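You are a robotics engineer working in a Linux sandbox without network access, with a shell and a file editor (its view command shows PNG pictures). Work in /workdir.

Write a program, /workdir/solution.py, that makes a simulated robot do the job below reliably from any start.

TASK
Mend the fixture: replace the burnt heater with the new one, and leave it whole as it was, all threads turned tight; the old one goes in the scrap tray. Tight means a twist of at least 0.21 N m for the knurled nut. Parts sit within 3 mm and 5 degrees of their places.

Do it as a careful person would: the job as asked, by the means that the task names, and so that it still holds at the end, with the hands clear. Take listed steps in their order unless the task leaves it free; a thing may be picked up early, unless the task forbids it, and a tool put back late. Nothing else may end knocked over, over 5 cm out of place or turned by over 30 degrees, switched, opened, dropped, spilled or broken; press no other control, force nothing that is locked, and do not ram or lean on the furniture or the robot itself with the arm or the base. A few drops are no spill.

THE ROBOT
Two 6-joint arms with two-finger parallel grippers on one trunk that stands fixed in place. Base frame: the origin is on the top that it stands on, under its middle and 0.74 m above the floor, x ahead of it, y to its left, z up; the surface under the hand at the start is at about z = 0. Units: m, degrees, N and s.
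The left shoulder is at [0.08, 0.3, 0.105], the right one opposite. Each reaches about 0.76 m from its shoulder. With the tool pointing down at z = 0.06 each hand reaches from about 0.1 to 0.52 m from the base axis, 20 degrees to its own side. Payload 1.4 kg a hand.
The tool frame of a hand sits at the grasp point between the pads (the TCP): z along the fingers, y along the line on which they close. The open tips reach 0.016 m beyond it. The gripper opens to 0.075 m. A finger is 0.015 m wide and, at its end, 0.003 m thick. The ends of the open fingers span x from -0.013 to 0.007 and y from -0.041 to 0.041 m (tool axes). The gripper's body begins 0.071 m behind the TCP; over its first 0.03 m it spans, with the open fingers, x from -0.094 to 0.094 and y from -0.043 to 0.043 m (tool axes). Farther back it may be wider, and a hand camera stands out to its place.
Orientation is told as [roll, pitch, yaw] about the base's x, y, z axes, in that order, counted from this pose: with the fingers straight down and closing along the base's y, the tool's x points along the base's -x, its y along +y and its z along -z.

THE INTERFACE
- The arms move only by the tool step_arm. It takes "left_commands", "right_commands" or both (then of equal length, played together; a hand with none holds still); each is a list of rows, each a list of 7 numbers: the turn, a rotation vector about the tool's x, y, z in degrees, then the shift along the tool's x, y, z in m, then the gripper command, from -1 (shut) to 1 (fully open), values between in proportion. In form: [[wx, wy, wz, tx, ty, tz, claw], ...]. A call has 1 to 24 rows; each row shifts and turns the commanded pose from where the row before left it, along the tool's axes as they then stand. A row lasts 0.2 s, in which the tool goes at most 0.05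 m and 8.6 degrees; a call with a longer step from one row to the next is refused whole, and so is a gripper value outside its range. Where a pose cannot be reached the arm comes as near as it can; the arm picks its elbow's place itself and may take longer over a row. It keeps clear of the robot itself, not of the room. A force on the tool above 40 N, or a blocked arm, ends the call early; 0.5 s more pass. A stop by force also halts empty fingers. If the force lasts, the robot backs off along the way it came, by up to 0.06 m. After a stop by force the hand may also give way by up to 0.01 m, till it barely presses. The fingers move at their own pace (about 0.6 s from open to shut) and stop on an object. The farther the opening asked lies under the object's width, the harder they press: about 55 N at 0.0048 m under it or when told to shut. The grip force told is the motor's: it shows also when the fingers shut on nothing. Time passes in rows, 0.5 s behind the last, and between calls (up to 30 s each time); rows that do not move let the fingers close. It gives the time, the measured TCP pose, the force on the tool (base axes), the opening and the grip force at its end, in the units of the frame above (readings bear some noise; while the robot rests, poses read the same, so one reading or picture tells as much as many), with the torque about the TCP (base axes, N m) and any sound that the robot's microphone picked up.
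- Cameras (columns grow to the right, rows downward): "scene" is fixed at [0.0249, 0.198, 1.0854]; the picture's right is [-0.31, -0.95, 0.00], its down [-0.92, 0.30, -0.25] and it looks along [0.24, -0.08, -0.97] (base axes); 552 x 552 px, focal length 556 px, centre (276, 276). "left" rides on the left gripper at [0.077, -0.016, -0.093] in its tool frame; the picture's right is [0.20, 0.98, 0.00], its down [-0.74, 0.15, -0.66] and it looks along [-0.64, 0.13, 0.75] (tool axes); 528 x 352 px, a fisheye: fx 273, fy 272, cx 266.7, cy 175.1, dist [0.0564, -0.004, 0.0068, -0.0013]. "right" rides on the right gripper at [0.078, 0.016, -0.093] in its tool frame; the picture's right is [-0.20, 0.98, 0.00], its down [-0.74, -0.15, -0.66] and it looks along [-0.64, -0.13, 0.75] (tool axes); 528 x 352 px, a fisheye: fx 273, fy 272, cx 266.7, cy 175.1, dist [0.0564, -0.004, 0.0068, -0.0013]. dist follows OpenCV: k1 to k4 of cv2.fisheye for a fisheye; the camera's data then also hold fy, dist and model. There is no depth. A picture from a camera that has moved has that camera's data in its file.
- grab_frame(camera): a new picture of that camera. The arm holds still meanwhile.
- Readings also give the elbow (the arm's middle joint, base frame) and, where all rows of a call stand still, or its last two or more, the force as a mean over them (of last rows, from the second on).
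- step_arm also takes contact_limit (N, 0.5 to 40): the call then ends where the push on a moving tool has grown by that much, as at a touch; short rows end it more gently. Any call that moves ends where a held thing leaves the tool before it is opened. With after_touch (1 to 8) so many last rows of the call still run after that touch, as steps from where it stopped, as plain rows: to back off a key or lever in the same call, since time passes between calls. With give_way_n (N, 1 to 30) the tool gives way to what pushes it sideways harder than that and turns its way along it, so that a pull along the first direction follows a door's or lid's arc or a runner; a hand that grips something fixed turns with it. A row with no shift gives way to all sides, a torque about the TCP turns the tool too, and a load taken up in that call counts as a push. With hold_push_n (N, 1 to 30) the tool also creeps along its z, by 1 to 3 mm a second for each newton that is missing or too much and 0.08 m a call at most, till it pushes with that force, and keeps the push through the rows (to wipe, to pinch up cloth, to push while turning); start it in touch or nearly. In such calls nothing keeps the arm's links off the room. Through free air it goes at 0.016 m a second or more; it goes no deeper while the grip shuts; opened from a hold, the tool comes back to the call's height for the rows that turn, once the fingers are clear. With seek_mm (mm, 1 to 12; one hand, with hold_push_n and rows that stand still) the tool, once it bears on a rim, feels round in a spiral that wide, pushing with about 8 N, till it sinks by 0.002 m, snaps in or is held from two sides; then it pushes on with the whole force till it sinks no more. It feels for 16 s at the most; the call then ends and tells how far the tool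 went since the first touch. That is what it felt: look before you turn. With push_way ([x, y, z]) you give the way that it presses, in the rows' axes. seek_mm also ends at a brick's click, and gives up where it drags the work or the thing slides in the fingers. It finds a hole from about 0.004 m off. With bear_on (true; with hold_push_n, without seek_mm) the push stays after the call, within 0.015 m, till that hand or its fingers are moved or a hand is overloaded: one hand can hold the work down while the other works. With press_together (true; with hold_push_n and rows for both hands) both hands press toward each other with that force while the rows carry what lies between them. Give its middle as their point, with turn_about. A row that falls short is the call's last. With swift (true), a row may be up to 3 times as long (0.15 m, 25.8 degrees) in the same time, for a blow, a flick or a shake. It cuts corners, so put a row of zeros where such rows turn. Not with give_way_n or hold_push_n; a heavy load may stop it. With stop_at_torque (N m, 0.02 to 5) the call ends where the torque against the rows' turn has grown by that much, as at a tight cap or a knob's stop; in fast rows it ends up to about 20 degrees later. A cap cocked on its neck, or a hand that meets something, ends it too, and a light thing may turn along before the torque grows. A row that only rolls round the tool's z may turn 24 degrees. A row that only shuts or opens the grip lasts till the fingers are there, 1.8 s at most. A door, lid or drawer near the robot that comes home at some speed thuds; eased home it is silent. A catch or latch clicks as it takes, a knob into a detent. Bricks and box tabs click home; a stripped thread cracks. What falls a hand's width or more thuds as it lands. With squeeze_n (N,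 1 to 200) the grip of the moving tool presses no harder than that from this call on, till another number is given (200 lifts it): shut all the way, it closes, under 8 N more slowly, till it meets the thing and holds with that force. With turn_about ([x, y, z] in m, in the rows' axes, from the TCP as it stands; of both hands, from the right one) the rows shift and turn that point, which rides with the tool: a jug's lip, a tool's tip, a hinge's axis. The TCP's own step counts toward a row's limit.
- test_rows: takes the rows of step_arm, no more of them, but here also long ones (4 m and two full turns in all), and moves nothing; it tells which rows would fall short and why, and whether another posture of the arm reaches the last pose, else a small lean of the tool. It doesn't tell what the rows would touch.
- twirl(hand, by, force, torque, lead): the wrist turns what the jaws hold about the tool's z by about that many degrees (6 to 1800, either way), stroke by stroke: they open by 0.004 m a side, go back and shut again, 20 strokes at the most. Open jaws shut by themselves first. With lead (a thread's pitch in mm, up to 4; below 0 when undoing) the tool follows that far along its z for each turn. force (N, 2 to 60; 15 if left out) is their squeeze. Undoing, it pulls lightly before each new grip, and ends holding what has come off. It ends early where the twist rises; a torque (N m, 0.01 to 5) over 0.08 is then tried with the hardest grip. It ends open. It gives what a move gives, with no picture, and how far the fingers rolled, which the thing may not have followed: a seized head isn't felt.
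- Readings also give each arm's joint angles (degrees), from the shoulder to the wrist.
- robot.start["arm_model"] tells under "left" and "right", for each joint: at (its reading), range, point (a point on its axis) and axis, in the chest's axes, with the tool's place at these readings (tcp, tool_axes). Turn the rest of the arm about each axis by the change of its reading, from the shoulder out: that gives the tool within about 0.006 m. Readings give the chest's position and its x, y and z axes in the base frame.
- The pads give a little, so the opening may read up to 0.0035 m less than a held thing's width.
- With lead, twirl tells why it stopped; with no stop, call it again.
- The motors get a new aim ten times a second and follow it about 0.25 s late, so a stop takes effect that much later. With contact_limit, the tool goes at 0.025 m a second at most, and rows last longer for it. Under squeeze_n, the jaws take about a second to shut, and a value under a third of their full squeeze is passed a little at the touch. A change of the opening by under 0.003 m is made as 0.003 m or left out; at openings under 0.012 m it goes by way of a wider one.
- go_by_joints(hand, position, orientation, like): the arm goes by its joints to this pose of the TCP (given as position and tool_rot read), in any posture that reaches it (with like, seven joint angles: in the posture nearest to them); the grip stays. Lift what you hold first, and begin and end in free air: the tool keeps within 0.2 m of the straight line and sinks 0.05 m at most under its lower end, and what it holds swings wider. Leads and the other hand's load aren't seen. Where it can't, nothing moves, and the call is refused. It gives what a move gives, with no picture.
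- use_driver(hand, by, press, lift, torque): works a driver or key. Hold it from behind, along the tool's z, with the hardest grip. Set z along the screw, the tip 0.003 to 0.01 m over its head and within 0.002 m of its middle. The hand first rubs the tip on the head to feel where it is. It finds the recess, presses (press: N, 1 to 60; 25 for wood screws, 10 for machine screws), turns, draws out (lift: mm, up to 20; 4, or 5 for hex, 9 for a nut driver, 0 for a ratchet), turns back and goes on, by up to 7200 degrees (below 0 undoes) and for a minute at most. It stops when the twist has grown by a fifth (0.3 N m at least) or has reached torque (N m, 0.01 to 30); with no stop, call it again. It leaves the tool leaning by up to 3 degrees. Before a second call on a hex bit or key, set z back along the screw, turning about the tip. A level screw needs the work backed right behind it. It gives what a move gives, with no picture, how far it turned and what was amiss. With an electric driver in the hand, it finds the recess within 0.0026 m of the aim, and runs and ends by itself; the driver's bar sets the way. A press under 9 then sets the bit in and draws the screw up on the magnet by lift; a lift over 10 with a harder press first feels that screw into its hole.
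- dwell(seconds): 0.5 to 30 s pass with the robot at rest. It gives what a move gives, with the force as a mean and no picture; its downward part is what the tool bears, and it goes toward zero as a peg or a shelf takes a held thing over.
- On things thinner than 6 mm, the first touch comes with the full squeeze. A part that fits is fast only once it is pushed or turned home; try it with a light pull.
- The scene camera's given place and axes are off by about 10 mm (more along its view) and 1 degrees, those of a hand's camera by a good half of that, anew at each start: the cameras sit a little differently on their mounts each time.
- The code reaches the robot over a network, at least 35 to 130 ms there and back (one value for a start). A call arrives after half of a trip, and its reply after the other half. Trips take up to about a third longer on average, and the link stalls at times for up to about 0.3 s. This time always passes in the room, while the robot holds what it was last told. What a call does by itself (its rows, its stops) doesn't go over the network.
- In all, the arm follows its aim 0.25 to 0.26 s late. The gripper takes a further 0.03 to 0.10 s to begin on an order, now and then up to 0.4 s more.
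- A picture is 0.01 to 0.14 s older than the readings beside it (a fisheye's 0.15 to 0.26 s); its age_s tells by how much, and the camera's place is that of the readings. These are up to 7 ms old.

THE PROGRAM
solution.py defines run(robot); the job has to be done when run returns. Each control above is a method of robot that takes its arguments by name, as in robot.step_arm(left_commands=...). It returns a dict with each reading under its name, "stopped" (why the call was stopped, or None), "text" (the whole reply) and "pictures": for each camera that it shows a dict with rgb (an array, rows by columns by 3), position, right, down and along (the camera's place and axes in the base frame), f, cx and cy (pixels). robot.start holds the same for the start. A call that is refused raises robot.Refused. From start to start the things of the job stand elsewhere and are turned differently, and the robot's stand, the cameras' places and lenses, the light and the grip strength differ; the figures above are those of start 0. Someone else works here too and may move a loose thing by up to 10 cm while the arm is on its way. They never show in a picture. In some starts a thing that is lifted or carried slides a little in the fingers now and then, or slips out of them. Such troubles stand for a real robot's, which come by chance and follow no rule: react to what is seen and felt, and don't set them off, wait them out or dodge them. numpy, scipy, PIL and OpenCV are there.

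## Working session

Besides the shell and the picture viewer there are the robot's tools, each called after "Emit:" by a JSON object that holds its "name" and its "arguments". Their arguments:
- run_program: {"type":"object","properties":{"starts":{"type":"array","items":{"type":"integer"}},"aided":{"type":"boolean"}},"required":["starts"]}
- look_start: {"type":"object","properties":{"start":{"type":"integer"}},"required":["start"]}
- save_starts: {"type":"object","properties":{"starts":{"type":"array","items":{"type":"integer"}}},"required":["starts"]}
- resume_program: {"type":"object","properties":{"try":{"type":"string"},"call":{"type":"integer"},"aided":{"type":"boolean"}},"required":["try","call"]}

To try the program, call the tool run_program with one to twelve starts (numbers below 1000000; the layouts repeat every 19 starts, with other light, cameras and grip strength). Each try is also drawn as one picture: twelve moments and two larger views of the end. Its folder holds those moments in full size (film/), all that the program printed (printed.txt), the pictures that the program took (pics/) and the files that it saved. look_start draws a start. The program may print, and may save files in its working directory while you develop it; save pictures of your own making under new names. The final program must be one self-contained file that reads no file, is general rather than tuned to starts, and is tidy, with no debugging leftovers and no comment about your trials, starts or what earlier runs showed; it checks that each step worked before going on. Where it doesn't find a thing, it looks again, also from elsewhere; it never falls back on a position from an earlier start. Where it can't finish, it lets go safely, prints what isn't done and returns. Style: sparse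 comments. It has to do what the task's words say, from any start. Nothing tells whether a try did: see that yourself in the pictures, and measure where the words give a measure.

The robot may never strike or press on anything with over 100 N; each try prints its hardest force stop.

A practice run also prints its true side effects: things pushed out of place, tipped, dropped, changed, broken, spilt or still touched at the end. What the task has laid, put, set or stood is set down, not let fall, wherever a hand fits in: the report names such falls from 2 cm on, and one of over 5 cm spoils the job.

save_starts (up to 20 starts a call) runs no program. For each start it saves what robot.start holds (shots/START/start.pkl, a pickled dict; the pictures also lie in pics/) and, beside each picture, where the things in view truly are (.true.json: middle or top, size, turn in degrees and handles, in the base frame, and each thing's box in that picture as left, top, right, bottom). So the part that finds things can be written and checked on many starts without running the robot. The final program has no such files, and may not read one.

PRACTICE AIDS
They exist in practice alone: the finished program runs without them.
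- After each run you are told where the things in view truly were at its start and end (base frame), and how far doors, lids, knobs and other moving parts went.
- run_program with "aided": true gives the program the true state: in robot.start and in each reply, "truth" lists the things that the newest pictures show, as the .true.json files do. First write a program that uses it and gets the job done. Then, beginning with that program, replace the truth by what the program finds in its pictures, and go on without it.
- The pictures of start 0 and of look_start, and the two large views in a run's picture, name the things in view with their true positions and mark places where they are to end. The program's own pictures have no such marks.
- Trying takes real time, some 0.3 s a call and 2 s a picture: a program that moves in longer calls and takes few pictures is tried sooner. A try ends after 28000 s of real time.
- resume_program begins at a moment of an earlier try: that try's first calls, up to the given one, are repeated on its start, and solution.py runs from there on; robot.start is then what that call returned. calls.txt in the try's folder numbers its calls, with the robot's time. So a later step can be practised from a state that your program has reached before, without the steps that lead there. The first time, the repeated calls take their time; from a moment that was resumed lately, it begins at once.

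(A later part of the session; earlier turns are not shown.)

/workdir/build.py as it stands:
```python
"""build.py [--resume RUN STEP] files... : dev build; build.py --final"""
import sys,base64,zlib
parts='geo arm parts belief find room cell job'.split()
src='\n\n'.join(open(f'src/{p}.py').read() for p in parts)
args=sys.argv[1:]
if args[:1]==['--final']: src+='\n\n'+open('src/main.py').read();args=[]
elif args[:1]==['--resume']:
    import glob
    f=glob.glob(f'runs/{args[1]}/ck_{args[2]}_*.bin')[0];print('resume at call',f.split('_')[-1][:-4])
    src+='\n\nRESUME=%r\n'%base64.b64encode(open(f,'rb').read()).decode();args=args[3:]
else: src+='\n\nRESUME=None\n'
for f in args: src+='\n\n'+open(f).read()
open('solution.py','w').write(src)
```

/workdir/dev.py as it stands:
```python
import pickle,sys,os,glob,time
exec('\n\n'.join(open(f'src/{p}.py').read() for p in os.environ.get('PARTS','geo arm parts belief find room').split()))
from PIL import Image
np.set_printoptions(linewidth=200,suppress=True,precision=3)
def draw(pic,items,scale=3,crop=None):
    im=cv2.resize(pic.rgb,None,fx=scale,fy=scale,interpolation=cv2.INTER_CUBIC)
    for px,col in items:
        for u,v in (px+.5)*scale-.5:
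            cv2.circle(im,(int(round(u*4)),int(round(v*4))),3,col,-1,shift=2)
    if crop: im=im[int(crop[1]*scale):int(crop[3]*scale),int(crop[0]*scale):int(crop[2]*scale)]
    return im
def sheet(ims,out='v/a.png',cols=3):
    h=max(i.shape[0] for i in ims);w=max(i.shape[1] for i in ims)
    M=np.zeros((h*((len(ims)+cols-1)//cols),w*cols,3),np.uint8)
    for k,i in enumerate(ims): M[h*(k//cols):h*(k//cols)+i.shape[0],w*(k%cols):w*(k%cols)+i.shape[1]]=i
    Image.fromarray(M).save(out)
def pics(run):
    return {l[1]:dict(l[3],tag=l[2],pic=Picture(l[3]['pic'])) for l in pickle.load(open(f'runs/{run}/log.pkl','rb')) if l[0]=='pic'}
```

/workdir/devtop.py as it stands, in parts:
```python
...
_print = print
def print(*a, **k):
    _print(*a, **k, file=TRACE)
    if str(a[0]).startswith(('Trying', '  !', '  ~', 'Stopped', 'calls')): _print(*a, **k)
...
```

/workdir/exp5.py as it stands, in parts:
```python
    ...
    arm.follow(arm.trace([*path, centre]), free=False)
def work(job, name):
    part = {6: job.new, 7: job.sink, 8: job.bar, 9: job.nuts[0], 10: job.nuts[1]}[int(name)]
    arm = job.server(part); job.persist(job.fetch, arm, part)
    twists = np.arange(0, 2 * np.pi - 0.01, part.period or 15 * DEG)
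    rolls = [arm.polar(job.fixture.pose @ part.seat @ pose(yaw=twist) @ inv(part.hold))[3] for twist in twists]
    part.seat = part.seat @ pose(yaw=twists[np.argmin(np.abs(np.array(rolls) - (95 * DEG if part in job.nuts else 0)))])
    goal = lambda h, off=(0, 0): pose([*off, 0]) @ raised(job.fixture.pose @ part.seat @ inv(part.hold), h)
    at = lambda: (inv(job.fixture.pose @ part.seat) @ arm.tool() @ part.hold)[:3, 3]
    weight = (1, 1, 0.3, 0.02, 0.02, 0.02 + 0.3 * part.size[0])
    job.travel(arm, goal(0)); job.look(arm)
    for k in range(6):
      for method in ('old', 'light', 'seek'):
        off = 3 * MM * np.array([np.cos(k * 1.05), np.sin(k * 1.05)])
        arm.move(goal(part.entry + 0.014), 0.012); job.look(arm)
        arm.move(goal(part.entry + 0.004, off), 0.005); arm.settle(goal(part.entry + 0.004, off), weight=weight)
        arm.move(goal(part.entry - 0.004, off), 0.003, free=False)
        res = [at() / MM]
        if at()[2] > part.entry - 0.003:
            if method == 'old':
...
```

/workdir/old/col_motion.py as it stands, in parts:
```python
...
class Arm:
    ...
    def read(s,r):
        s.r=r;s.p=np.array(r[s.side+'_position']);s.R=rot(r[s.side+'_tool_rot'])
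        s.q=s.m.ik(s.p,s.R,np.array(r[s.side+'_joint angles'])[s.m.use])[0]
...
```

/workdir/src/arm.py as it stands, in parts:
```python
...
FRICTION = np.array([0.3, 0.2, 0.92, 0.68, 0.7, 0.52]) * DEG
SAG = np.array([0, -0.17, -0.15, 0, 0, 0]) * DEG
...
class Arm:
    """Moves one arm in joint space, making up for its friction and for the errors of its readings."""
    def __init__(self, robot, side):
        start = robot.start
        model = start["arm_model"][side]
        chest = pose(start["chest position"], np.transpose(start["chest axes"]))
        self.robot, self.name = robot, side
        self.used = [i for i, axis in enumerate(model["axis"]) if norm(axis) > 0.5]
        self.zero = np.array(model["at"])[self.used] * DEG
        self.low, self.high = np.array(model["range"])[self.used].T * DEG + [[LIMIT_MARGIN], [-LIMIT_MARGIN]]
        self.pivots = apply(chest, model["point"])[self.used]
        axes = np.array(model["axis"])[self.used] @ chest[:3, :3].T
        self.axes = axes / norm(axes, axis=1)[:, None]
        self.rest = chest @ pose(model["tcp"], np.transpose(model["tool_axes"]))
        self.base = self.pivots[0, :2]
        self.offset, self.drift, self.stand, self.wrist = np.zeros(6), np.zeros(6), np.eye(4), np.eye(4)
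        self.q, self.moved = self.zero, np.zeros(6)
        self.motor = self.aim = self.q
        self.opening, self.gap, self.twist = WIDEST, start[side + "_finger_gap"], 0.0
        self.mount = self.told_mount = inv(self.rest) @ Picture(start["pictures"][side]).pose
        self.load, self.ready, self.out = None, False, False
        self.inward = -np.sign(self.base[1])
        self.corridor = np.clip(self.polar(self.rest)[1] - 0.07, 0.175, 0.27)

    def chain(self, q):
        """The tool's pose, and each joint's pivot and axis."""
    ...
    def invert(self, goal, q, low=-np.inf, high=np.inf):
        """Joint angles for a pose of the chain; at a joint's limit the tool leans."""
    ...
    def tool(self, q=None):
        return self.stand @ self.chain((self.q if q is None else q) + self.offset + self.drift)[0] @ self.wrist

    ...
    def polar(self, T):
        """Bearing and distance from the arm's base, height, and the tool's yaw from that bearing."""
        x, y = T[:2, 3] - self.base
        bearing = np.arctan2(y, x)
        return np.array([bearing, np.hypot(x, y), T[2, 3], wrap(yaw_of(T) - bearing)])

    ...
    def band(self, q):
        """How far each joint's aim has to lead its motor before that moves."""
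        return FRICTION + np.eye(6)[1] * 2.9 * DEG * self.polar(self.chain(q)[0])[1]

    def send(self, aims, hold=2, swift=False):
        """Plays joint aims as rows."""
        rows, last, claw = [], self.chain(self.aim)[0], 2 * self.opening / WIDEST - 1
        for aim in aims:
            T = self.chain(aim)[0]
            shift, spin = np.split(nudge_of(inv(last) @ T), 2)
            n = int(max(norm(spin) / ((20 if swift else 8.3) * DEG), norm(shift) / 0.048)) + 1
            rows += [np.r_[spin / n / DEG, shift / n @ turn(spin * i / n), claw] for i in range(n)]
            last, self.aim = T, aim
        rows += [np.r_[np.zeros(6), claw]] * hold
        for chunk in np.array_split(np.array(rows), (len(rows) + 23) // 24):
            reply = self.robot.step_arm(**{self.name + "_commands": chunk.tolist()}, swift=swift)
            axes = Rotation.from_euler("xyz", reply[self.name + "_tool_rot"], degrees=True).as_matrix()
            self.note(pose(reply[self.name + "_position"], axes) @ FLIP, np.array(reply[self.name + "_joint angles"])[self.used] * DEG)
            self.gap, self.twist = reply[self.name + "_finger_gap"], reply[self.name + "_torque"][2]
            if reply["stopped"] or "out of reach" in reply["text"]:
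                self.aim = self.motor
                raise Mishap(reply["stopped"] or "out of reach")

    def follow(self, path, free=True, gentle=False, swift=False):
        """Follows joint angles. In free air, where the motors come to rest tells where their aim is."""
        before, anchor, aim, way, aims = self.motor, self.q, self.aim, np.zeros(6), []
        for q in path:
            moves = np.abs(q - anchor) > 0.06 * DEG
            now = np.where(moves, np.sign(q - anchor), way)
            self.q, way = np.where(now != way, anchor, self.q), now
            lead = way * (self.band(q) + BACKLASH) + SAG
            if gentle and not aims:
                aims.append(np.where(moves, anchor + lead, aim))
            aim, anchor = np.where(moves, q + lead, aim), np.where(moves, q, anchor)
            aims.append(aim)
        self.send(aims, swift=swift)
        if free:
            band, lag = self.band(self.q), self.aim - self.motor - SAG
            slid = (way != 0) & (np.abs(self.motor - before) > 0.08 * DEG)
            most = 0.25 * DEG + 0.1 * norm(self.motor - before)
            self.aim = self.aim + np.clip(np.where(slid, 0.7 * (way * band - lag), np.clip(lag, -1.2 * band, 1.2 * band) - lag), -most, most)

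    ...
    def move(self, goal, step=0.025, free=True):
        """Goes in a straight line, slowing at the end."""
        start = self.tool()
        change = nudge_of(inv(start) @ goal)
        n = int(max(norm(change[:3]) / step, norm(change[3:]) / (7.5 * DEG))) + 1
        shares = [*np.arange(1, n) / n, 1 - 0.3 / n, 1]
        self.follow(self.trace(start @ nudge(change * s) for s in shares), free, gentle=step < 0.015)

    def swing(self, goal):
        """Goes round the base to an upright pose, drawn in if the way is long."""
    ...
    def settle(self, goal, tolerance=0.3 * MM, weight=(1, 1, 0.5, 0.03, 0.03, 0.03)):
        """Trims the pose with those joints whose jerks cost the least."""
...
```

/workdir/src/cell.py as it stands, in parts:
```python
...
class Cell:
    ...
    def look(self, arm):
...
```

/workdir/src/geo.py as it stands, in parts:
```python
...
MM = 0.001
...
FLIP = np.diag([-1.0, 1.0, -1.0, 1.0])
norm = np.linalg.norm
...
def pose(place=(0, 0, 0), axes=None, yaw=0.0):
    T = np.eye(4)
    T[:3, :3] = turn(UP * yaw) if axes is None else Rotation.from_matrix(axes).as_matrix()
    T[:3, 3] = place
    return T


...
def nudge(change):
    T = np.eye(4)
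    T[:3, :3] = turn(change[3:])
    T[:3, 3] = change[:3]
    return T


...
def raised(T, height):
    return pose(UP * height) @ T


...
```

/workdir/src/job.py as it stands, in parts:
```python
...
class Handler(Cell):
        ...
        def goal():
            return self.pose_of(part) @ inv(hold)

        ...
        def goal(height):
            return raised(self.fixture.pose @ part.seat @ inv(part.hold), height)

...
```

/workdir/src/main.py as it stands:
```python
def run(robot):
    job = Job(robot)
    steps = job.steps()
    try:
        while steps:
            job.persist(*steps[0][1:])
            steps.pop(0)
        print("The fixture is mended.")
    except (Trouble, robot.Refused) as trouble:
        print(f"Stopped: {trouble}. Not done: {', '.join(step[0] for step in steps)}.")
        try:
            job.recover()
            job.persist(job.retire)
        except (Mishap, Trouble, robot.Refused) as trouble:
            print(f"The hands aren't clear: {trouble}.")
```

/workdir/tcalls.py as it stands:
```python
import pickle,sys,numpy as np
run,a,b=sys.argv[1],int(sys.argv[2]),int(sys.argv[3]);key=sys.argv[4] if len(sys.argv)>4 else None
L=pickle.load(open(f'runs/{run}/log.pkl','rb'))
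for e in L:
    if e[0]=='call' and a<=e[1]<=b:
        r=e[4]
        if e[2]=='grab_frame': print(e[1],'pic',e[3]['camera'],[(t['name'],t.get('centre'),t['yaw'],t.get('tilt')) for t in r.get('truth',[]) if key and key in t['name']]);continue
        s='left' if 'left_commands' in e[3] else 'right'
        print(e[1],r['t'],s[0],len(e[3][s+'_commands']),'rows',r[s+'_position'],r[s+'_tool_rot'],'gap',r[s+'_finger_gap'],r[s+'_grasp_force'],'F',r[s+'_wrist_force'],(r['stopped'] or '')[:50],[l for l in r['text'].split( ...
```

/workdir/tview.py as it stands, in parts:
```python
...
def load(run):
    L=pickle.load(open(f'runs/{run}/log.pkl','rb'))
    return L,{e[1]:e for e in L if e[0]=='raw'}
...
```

```bash
cd /workdir && cat > tband.py <<'E'
exec(open('tview.py').read().split("if __name__")[0])
import glob
np.set_printoptions(precision=2,suppress=True,linewidth=200)
class Rb: pass
ALL=[]
for f in sorted(sum((glob.glob(f'runs/{r}_*/log.pkl') for r in sys.argv[1:]),[])):
    run=f.split('/')[1];s=int(run.split('start')[1]);L=pickle.load(open(f,'rb'))
    rb=Rb();rb.start=pickle.load(open(f'shots/{s}/start.pkl','rb'))
    for side in('left','right'):
        arm=Arm(rb,side);rows=[];prev=None
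        for e in L:
            if e[0]!='call' or e[2]!='step_arm' or side+'_commands' not in e[3]: continue
            r=e[4];T=pose(r[side+'_position'],Rotation.from_euler('xyz',r[side+'_tool_rot'],degrees=True).as_matrix())@FLIP
            m=arm.invert(T,np.array(r[side+'_joint angles'])[arm.used]*DEG)
            D=np.eye(4)
            for row in e[3][side+'_commands']: D=D@nudge(np.r_[row[3:6],np.array(row[:3])*DEG])
            if prev is not None:
                da=arm.invert(arm.chain(prev)[0]@D,prev)-prev
                rows.append((e[1],da,m-prev,m,arm.band(m),r[side+'_finger_gap'],r[side+'_grasp_force']))
            prev=m
        ALL.append((run,side,rows))
pickle.dump(ALL,open('B.pkl','wb'))
E
python3 tband.py 016 017 && cat > tband2.py <<'E'
import pickle,numpy as np
np.set_printoptions(precision=2,suppress=True,linewidth=200)
DEG=np.pi/180
for run,side,rows in pickle.load(open('B.pkl','rb')):
    est=[[] for _ in range(6)];same=[[] for _ in range(6)]
    for a,b in zip(rows,rows[1:]):
        if np.abs(b[2]).max()>1.5*DEG or np.abs(a[2]).max()>1.5*DEG: continue
        for j in range(6):
            if abs(a[2][j])>.12*DEG and abs(b[2][j])>.12*DEG and abs(b[1][j])>.1*DEG and abs(a[1][j])>.1*DEG:
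                w=np.sign(b[2][j])
                (est if a[2][j]*b[2][j]<0 else same)[j].append((b[1][j]-b[2][j])*w/2/b[4][j])
    if sum(map(len,est))>40: print(run[4:],side[0],' '.join('%5.2f±%.2f(%2d)'%(np.median(x),np.std(x),len(x)) if len(x)>2 else ' '*14 for x in est))
E
python3 tband2.py
```

```text
start19 l                 0.84±0.13(29)  1.73±0.33( 8)  1.14±0.57(30)  0.88±0.12(24)  0.85±0.20(21)
start20 l                 0.90±0.13(15)  1.66±0.46( 7)  0.96±0.54(45)  1.02±0.10(13)  1.08±0.12( 8)
start21 l                 0.82±0.11(36)  1.67±0.53(12)  1.05±0.46(32)  0.78±0.14(37)  1.16±0.24(10)
start23 l                 0.92±0.13(19)  1.72±0.33( 9)  1.77±0.43(21)  0.78±0.13(65)  1.00±0.20(26)
start25 l                 0.88±0.11(25)  1.12±0.60( 4)  0.96±0.45(26)  0.96±0.11( 8)  0.83±0.18(23)
start25 r                 0.89±0.12(18)  0.77±0.53( 7)  0.92±0.44(10)  1.06±0.04( 5)  0.86±0.12( 8)
start26 l  0.57±0.51( 4)  0.89±0.18(26)  1.83±0.37(10)  1.08±0.41(31)  0.95±0.11(20)  0.95±0.18(20)
start28 l                 0.84±0.13(23)  0.93±0.57(15)  1.07±0.45(29)  0.92±0.11(23)  1.18±0.16(17)
start29 l                 0.90±0.18(13)  1.76±0.50( 5)  0.78±0.45(48)  0.74±0.13(48)  0.95±0.19(20)
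start29 r                 0.81±0.12(29)  1.16±0.40( 4)  1.16±0.34( 7)  0.70±0.12(57)  1.08±0.13(16)
start30 l                 0.88±0.11(38)  0.87±0.71(13)  1.22±0.53(21)  0.82±0.12(63)  1.07±0.21(19)
start32 r                 0.83±0.15(32)  1.83±0.45( 9)  0.89±0.26(50)  0.74±0.13(71)  0.95±0.27(27)
start33 l                 0.87±0.15(20)  1.81±0.14( 9)  0.99±0.55(32)  0.90±0.11( 8)  0.86±0.17(17)
start34 l                 0.85±0.13(11)  1.66±0.68( 5)  1.17±0.47(20)  0.96±0.10(14)  1.15±0.12( 8)
start34 r                 0.86±0.08(26)  0.93±0.63(17)  1.87±0.38( 7)  0.96±0.19(14)  1.18±0.15( 6)
start22 r                 0.79±0.56( 7)  2.29±0.49(11)  1.12±0.82(22)                 0.85±0.18( 8)
start24 l                 0.98±0.48(12)  2.22±0.69( 8)  0.99±0.79(33)  0.91±0.13( 7)               
start24 r                 0.80±0.09(23)  0.71±0.18( 9)  1.05±0.08( 5)  0.94±0.08(10)  1.02±0.13( 9)
start27 r                 0.86±0.29(18)  2.39±0.60(11)  1.12±0.96(29)  0.94±0.13(24)  1.11±0.10( 6)
start31 l  0.83±0.20(15)  0.93±0.13(59)  2.16±1.06( 7)  1.02±0.67(63)  1.05±0.15( 9)  1.03±0.17(56)
start35 r                 0.83±0.59( 9)  2.37±0.13(10)  1.86±0.94(22)  1.02±0.13(10)  1.10±0.11( 4)
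start36 r                 0.87±0.42(17)  2.29±0.64(12)  0.92±0.92(50)  0.88±0.11(19)  0.98±0.17(24)
start37 r                 0.97±0.07(11)  0.97±0.67( 5)  1.07±0.48(16)  0.85±0.13(38)  1.14±0.21(15)
start40 l  1.13±0.19( 4)  0.89±0.37(45)  2.26±0.88(11)  1.10±0.64(36)  0.84±0.14(65)  1.29±0.17(19)
start45 l                 0.79±0.34(30)  2.30±0.61(12)  1.03±0.57(41)  0.92±0.11(28)  1.02±0.21(26)
start51 r                 0.86±0.30(45)  2.41±0.11(12)  0.85±0.48(75)  0.76±0.13(85)  0.87±0.21(46)
start54 r                 0.84±0.55( 8)  2.32±0.46(11)  1.14±0.92(32)  1.07±0.07( 8)               
```

```bash
cd /workdir && cat > sub.py <<'E'
def sub(f,a,b):
    s=open(f).read();assert s.count(a)==1,(f,a,s.count(a));open(f,'w').write(s.replace(a,b))
E
python3 - <<'E'
from sub import sub
sub('src/arm.py','''        self.motor = self.aim = self.q
''','''        self.motor = self.aim = self.q
        self.stickiness, self.last_way = np.full(6, 0.92), np.zeros(6)
''')
sub('src/arm.py','''        return FRICTION + np.eye(6)[1] * 2.9 * DEG * self.polar(self.chain(q)[0])[1]
''','''        return self.stickiness * (FRICTION + np.eye(6)[1] * 2.9 * DEG * self.polar(self.chain(q)[0])[1])
''')
sub('src/arm.py','''        """Follows joint angles. In free air, where the motors come to rest tells where their aim is."""
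        before, anchor, aim, way, aims = self.motor, self.q, self.aim, np.zeros(6), []
''','''        """Follows joint angles. In free air, where the motors come to rest tells their friction and where their aim is."""
        before, lag_before, way_before = self.motor, self.aim - self.motor - SAG, self.last_way
        anchor, aim, way, aims = self.q, self.aim, np.zeros(6), []
''')
sub('src/arm.py','''            most = 0.25 * DEG + 0.1 * norm(self.motor - before)
''','''            if norm(self.motor - before) < 3 * DEG:
                ratio = np.clip(way * (lag - lag_before) / (2 * band), 0.7, 1.3)
                self.stickiness = np.clip(self.stickiness * np.where(slid & (way == -way_before), ratio**0.2, 1), 0.6, 1.4)
            self.last_way, most = way * slid, 0.25 * DEG + 0.1 * norm(self.motor - before)
''')
sub('src/arm.py','''            last, self.aim = T, aim
''','''            last, self.aim, self.last_way = T, aim, np.zeros(6)
''')
s=open('exp5.py').read()
s=s[:s.index("    for k in range(6):")]+'''    for k in range(24):
        off = (2.5 * MM if k >= 12 else 0) * np.array([np.cos(k * 1.05), np.sin(k * 1.05)])
        arm.move(goal(part.entry + 0.014), 0.012); job.look(arm)
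        arm.move(goal(part.entry + 0.004, off), 0.005); arm.settle(goal(part.entry + 0.004, off), weight=weight)
        res = [at() / MM]
        arm.move(goal(part.entry - 0.005, off), 0.003, free=False)
        res.append(at() / MM); bias = np.zeros(2)
        for _ in range(4):
            if at()[2] < part.entry - 0.003: break
            bias += 1.2 * (goal(0) - arm.tool())[:2, 3]
            arm.move(goal(part.entry - 0.005, bias), 0.003, free=False); res.append(at() / MM)
        _print(k, 'IN' if at()[2] < part.entry - 0.003 else 'out', *res, arm.stickiness * 10 if k % 6 == 5 else '')
        arm.move(raised(arm.tool(), part.entry + 0.012 - at()[2]), 0.004, free=False)
        arm.swing(goal(part.entry + 0.04))
'''
s=s.replace("def work(job, name):\n","def work(job, name):\n    for a in job.arms: a.stickiness, a.last_way, a.corridor = np.full(6, 0.92), np.zeros(6), 0.267\n")
open('exp5.py','w').write(s)
E
python3 build.py --resume 017_start40 6 devtop.py exp5.py
```

```text
resume at call 344
```

Emit:
{"name": "resume_program", "arguments": {"try": "017_start40", "call": 344, "aided": true}}

```text
start 40: the program ran to its end; ended at 1137 s after 301 calls; force stops 0; side effects: mend new is still touched; picture: runs/019_start40/film.png
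truly, at the start (base frame, m): new heater middle [0.132, -0.037, 0.014], turned 103.0 degrees; sample heat sink middle [0.3, 0.1, 0.059], turned -90.0 degrees; load bar middle [0.3, 0.1, 0.079], turned -90.0 degrees; knurled nut middle [0.3, 0.18, 0.097], turned -90.0 degrees; knurled nut middle [0.3, 0.02, 0.097], turned -90.0 degrees; mend scrap top [0.35, -0.155, 0.004], turned -90.0 degrees; fixture leaflet middle [0.511, 0.162, 0.133], turned -84.0 degrees; wipe carton middle [0.565, -0.34, 0.055], turned -94.0 degrees; scrap tray middle [0.35, -0.155, 0.014], turned -90.0 degrees; solder spool middle [0.59, 0.59, 0.02], turned -70.0 degrees
truly, at the end (base frame, m): new heater middle [0.3, 0.102, 0.081], turned 180.0 degrees; sample heat sink middle [0.368, 0.458, 0.014], turned 30.0 degrees; load bar middle [0.178, 0.122, 0.006], turned -91.0 degrees; knurled nut middle [0.267, 0.389, 0.012], turned -50.0 degrees; knurled nut middle [0.277, 0.312, 0.012], turned -50.0 degrees; burnt heater middle [0.352, -0.155, 0.018], turned -90.0 degrees; mend scrap top [0.35, -0.155, 0.004], turned -90.0 degrees; fixture leaflet middle [0.511, 0.162, 0.133], turned -84.0 degrees; scrap tray middle [0.35, -0.155, 0.014], turned -90.0 degrees; wipe carton middle [0.565, -0.34, 0.055], turned -94.0 degrees
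0 IN [-0.7 -0.8 12.7] [1.4 2.6 6. ] [-0.7  0.2  5.8] [-0.4 -1.2  3.7] 
1 IN [ 0.1 -0.2 12.2] [0.5 0.2 6.8] [0.3 0.2 6.6] [0.2 0.4 6.5] [-0.6 -0.2  5. ] 
2 out [-0.5  0.1 11.1] [ 0.4 -0.1  7. ] [0.4 0.1 6.7] [0.3 0.2 6.7] [0.3 0.2 6.7] [0.3 0.2 6.7] 
3 out [ 1.1  1.  11.2] [0.8 1.7 7.7] [0.5 1.2 7.2] [0.4 1.1 7.1] [0.3 0.9 7. ] [-0.   0.2  6.9] 
4 out [ 0.3  0.1 10. ] [0.7 0.6 7.6] [0.8 0.6 7.4] [0.7 0.9 7.2] [-2.2  0.9  7.4] [-1.9 -0.1  7.2] 
5 IN [ 0.9  0.5 11.5] [-0.5 -0.8  3.4] [ 9.4  8.8  8.6  9.2  9.  11.6]
6 IN [-0.1 -0.4 11.1] [0.5 1.6 7.4] [-0.6 -0.4  6. ] [ 0.  -0.   3.6] 
7 IN [-0.4 -0.3 11. ] [ 0.2 -0.9  4. ] 
8 IN [ 0.3 -0.1 11.6] [-0.2  0.   2.5] 
9 IN [ 0.2  0.  10.5] [-0.2 -0.4  4.9] 
10 IN [ 0.  -0.4 12. ] [-0.2 -0.1  1.7] 
11 out [ 0.4  0.  12.8] [0.4 0.6 7.2] [-0.1 -0.4  6.9] [-0.1 -0.1  6.7] [-0.1 -0.1  6.7] [-0.2 -0.   6.7] [ 9.4  9.1  8.6  9.4  8.5 12.9]
12 IN [ 0.8 -1.2 11.8] [ 0.4 -3.2  8.9] [ 0.2 -3.   8.7] [-0.4  0.2  3.2] 
13 IN [ 2.1 -1.2 11.9] [3.5 0.8 8.4] [-0.9 -0.4  4. ] 
14 out [2.4 1.5 9.6] [1.9 2.1 7.5] [1.2 1.1 7. ] [0.7 0.9 6.9] [0.2 0.6 7. ] [-0.2 -0.1  6.6] 
15 out [ 0.1  2.4 11.9] [-0.1  2.5  7.6] [-1.3  0.1  6.6] [-0.8 -0.3  6.6] [-0.9 -0.2  6.5] [-0.3 -0.1  6.4] 
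16 out [-2.3  1.9 11.4] [-1.8  1.9  7.3] [-0.2  0.8  6.9] [-0.2  0.9  6.7] [-0.2  0.9  6.5] [-0.7 -1.   6.7] 
17 out [-2.4 -1.4 11.6] [-1.4 -0.5  8.8] [-0.3 -0.7  8.2] [-0.2 -0.5  8.6] [ 0.1 -0.1  8.3] [-0.3 -0.4  8.3] [ 9.4  9.1  8.6  9.5  9.  13. ]
18 IN [ 0.3 -2.7 11.3] [-0.4 -4.2  7.5] [-0.5  0.8  5.4] [-0.2  1.5  4.6] 
19 IN [ 2.4 -1.6 10.5] [ 0.5 -4.3  7.5] [-0.1  0.8  6.4] [-0.4  1.   5.6] [-0.3  1.2  4.1] 
20 IN [ 2.3  1.4 12.7] [2.6 1.4 8. ] [-0.8 -0.3  5.1] [-0.9 -0.4  5.1] [-0.2 -0.4  2.2] 
21 IN [-0.1  2.6 12.1] [-0.7  0.7  2. ] 
22 IN [-2.6  1.2 12. ] [-3.   0.6  7.6] [ 1.  -1.3  4.7] 
23 IN [-1.9 -1.1 11.7] [-2.4 -1.5  7.5] [0.7 0.5 3.5] [10.1  9.2  8.6  9.5  9.  11.7]
calls 645 sim 1136.8 real 479
```

```bash
cd /workdir && grep -n "contact move\|hold\|settled" runs/019_start40/trace.txt | sed -n 5,64p | cut -c1-110; python3 tcalls.py 019_start40 385 420 new | cut -c1-150
```

```text
13:    366 hold 0.57/72 [ 2.   0.3 28.9] [ 0.1 -0.2  0.1]
15:    368 hold 0.59/71 [ 2.3  0.1 28.5] [-0.4  0.  -0.1]
17:    373 settled in 4 [ 0.5 -0.6  0.7] [-0.3 -0.6 -0.1]
18:    374 contact move err [-2.7  1.4  3. ] [-0.1 -0.1 -0. ] z 52.5
19:    375 contact move err [-3.3  1.   2.7] [-0.2  0.2 -0.2] z 52.3
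20:    376 contact move err [-2.1  0.5  0.7] [ 0.   0.1 -0.1] z 50.3
21:    377 contact move err [-2.   3.  -1.4] [0.3 0.4 0.3] z 65.1
22:    380 hold 0.66/71 [ 2.5  0.1 28.2] [-0.3 -0.  -0.1]
24:    385 settled in 4 [-0.2  0.3  0.2] [-0.4 -0.7  0.4]
25:    386 contact move err [-0.3  0.5  3.8] [ 0.  -0.2  0.3] z 53.0
26:    387 contact move err [-0.7  0.9  3.6] [-0.  -0.2  0.3] z 52.7
27:    388 contact move err [-1.2  1.2  3.5] [-0.  -0.2  0.3] z 52.7
28:    389 contact move err [-1.1  0.5  2. ] [ 0.  -0.1  0. ] z 51.1
29:    390 contact move err [-1.7  0.9 -2.5] [0.4 0.6 0. ] z 63.7
30:    393 hold 0.70/71 [ 2.7  0.1 27.9] [-0.1 -0.  -0.1]
32:    398 settled in 4 [-0.  -0.4 -0.9] [-0.2  0.2 -0.2]
33:    399 contact move err [0.1 0.5 4. ] [-0.1  0.  -0.2] z 53.0
34:    400 contact move err [0.  0.9 3.7] [ 0.   0.  -0.2] z 52.6
35:    401 contact move err [-0.1  1.3  3.7] [ 0.   0.  -0.3] z 52.6
36:    402 contact move err [-0.3  1.7  3.7] [ 0.   0.  -0.3] z 52.6
37:    403 contact move err [-0.5  2.   3.7] [ 0.   0.  -0.3] z 52.6
38:    404 contact move err [-1.1  0.2 -2.8] [0.3 0.3 0.3] z 63.1
39:    407 hold 0.63/71 [ 2.8  0.1 27.8] [-0.  -0.  -0.1]
41:    412 settled in 4 [-1.1  1.2 -0.8] [-0.2 -0.  -0. ]
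42:    413 contact move err [-1.6  0.8  4.7] [-0.1  0.2  0.1] z 53.5
43:    414 contact move err [-2.8  1.3  4.2] [0.2 0.6 0.1] z 53.0
44:    415 contact move err [-3.8  1.8  4.1] [0.2 0.6 0.1] z 52.9
45:    416 contact move err [-4.6  2.   4. ] [0.2 0.7 0. ] z 52.8
46:    417 contact move err [-4.5  1.9  3.8] [ 0.3  0.7 -0.1] z 52.6
47:    418 contact move err [-0.8  1.  -2.7] [0.3 0.5 0.1] z 63.1
48:    421 hold 0.68/72 [ 2.9  0.1 27.6] [-0.  -0.1 -0. ]
50:    426 settled in 4 [-0.1  0.3 -2. ] [0.2 0.  0.4]
51:    427 contact move err [-0.6  0.6  4.6] [0.2 0.  0.3] z 53.2
52:    428 contact move err [-1.2  1.4  4.4] [0.2 0.  0.1] z 53.0
53:    429 contact move err [-2.2  2.1  4.2] [ 0.2  0.1 -0. ] z 52.8
54:    430 contact move err [-3.3 -0.   4.4] [ 0.  -0.1 -0.5] z 53.0
55:    431 contact move err [-3.4 -2.4  4.2] [-0.2  0.  -0.4] z 52.8
56:    432 contact move err [-0.4  1.2 -0.9] [0.  0.1 0.1] z 64.7
57:    435 hold 0.68/72 [ 2.9  0.1 27.6] [-0.1 -0.1 -0. ]
59:    440 settled in 4 [-0.5  0.7 -0.5] [ 0.4 -0.   0.2]
60:    441 contact move err [ 0.7 -0.6  0.4] [ 0.1 -0.1  0. ] z 49.0
61:    442 contact move err [-0.4 -0.4 -1.6] [-0.1  0.4 -0.3] z 63.9
62:    445 hold 0.68/72 [ 2.9  0.2 27.6] [-0.2 -0.  -0. ]
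64:    450 settled in 4 [ 0.3 -0.2 -0.9] [ 0.1 -0.3  0.1]
65:    451 contact move err [-1.6  0.5  4.4] [-0.   0.  -0.1] z 52.9
66:    452 contact move err [-1.5 -0.   3. ] [ 0.   0.1 -0.5] z 51.5
67:    453 contact move err [-1.3 -0.2  0.5] [ 0.   0.2 -0.4] z 49.1
68:    454 contact move err [-0.7  0.1 -0.9] [0.3 0.6 0.1] z 64.7
69:    457 hold 0.65/72 [ 3.   0.1 27.5] [ 0.2 -0.   0. ]
71:    462 settled in 4 [ 0.2 -0.1 -1. ] [-0.6 -0.3 -0.1]
72:    463 contact move err [0.9 0.3 1. ] [-0.1 -0.2 -0. ] z 49.5
73:    464 contact move err [-1.9  0.9 -1.8] [0.3 0.4 0.1] z 63.7
74:    467 hold 0.66/72 [ 3.   0.1 27.5] [-0.1 -0.  -0. ]
76:    472 settled in 4 [-0.   0.3 -0.4] [ 0.1 -0.3 -0. ]
77:    473 contact move err [-0.2 -0.2 -0.5] [-0.  -0.2  0.3] z 48.0
78:    474 contact move err [-1.4  0.6 -3.1] [0.1 0.7 0.2] z 62.4
79:    477 hold 0.65/72 [ 3.   0.2 27.5] [-0. -0. -0.]
81:    482 settled in 4 [-0.1  0.2 -1.5] [ 0.1 -0.1 -0.6]
82:    483 contact move err [ 0.3 -0.2  1.9] [-0.  -0.2 -0.4] z 50.3
83:    484 contact move err [-0.1  0.3 -1.5] [0.3 0.4 0.2] z 64.0
385 694.1 l 4 rows [0.3022, 0.0977, 0.0591] [-1.6, -0.2, 3.0] gap 0.0316 58.8 F [4.4, -2.8, -1.2]  
386 696.5 l 8 rows [0.3017, 0.0974, 0.0532] [-1.3, 0.4, 2.7] gap 0.0316 59.5 F [-0.1, -0.6, 3.4]  
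387 698.3 l 6 rows [0.3005, 0.0958, 0.0532] [-1.4, 0.4, 2.4] gap 0.0316 58.7 F [2.6, -1.0, 3.7]  
388 700.1 l 6 rows [0.3004, 0.0957, 0.0532] [-1.4, 0.4, 2.4] gap 0.0316 59.1 F [4.0, -1.1, 5.7]  
389 702.0 l 6 rows [0.3013, 0.0946, 0.0517] [-1.4, 0.4, 2.1] gap 0.0316 59.3 F [-6.2, 4.8, -1.5]  
390 704.2 l 8 rows [0.2992, 0.0962, 0.0648] [-0.9, 1.0, 2.1] gap 0.0316 58.8 F [1.2, 0.7, -5.9]  
391 705.7 l 4 rows [0.3005, 0.098, 0.0953] [-0.8, 0.1, 2.0] gap 0.0316 58.3 F [-1.1, 2.7, -5.5]  
392 707.7 l 7 rows [0.3011, 0.0964, 0.0702] [-1.7, 0.4, 2.4] gap 0.0316 58.8 F [-0.8, -1.7, 1.0]  
393 pic left [('new heater', [0.298, 0.1, 0.057], 180.0, 1)]
394 710.3 l 7 rows [0.3024, 0.0963, 0.0582] [-1.6, 0.6, 2.5] gap 0.0316 59.3 F [-0.9, -1.2, 1.0]  
395 711.7 l 4 rows [0.3016, 0.099, 0.0571] [-0.8, 1.0, 2.6] gap 0.0316 58.8 F [-1.3, -0.1, 0.1]  
396 713.1 l 4 rows [0.3027, 0.0984, 0.0573] [-1.0, 0.6, 2.9] gap 0.0316 59.6 F [5.1, -3.1, -1.3]  
397 714.6 l 4 rows [0.303, 0.0972, 0.0573] [-1.4, 0.6, 2.8] gap 0.0316 58.7 F [5.3, -4.2, -2.2]  
398 716.0 l 4 rows [0.3024, 0.0969, 0.0578] [-1.7, 0.8, 2.2] gap 0.0316 58.8 F [3.5, -2.5, -2.1]  
399 718.1 l 7 rows [0.3016, 0.0967, 0.0529] [-1.3, 0.5, 2.0] gap 0.0316 59.5 F [0.2, 0.9, 4.1]  
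400 719.9 l 6 rows [0.3015, 0.0966, 0.0529] [-1.2, 0.5, 1.9] gap 0.0316 58.9 F [-0.3, 2.0, 3.9]  
401 721.8 l 6 rows [0.3014, 0.0965, 0.0529] [-1.2, 0.5, 1.9] gap 0.0316 59.0 F [-0.8, 1.7, 2.9]  
402 723.6 l 6 rows [0.3014, 0.0965, 0.0529] [-1.2, 0.5, 1.9] gap 0.0316 59.0 F [-0.7, 2.1, 2.6]  
403 725.5 l 6 rows [0.3015, 0.0966, 0.0529] [-1.2, 0.5, 1.9] gap 0.0316 58.6 F [-0.7, 1.1, 4.1]  
404 727.7 l 8 rows [0.3001, 0.097, 0.064] [-0.9, 0.8, 2.2] gap 0.0316 58.9 F [0.3, 2.0, -5.1]  
405 729.2 l 4 rows [0.3027, 0.0962, 0.0928] [-0.5, 0.3, 2.0] gap 0.0316 59.0 F [-0.5, 2.3, -5.5]  
406 731.2 l 7 rows [0.3028, 0.0974, 0.0697] [-1.7, 0.4, 2.0] gap 0.0316 59.6 F [0.0, -0.3, 2.4]  
407 pic left [('new heater', [0.3, 0.1, 0.056], 179.0, 1)]
408 733.9 l 7 rows [0.3019, 0.0969, 0.0582] [-1.7, 0.6, 2.4] gap 0.0316 59.5 F [0.7, 0.1, 1.3]  
409 735.4 l 4 rows [0.3016, 0.0972, 0.0565] [-1.6, 0.8, 2.4] gap 0.0316 58.8 F [-0.7, 1.2, 1.4]  
410 736.8 l 4 rows [0.3029, 0.0967, 0.0571] [-1.8, 0.5, 2.3] gap 0.0316 59.0 F [4.6, -4.0, -1.0]  
411 738.3 l 4 rows [0.3029, 0.097, 0.057] [-1.8, 0.5, 2.2] gap 0.0316 59.1 F [6.0, -4.2, -0.1]  
412 739.7 l 4 rows [0.301, 0.0985, 0.0572] [-1.7, 0.7, 2.3] gap 0.0316 59.1 F [5.4, -4.7, -1.4]  
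413 741.7 l 7 rows [0.2998, 0.0967, 0.053] [-1.4, 0.8, 2.2] gap 0.0316 59.3 F [-0.5, 2.2, 4.2]  
414 743.8 l 7 rows [0.3003, 0.0967, 0.0529] [-1.1, 1.3, 2.2] gap 0.0316 59.3 F [-6.4, 5.3, -0.2]  
415 745.6 l 6 rows [0.3003, 0.0967, 0.0528] [-1.0, 1.3, 2.1] gap 0.0316 58.9 F [-6.2, 5.1, -0.3]  
416 747.7 l 7 rows [0.3005, 0.0965, 0.0527] [-1.0, 1.4, 2.0] gap 0.0316 59.5 F [-4.4, 5.2, 0.5]  
417 749.7 l 7 rows [0.3025, 0.0977, 0.0525] [-0.9, 1.4, 2.2] gap 0.0316 59.0 F [-6.6, 3.8, -0.3]  
418 752.0 l 8 rows [0.3019, 0.0988, 0.0634] [-0.6, 1.8, 2.3] gap 0.0316 59.1 F [-2.0, -0.7, -6.4]  
419 753.4 l 4 rows [0.301, 0.0973, 0.0945] [-0.9, 0.4, 2.3] gap 0.0316 59.4 F [-0.5, 1.5, -5.2]  
420 755.4 l 7 rows [0.3036, 0.0979, 0.0676] [-1.6, 0.8, 2.4] gap 0.0316 58.9 F [0.1, -1.6, 1.1]  
```

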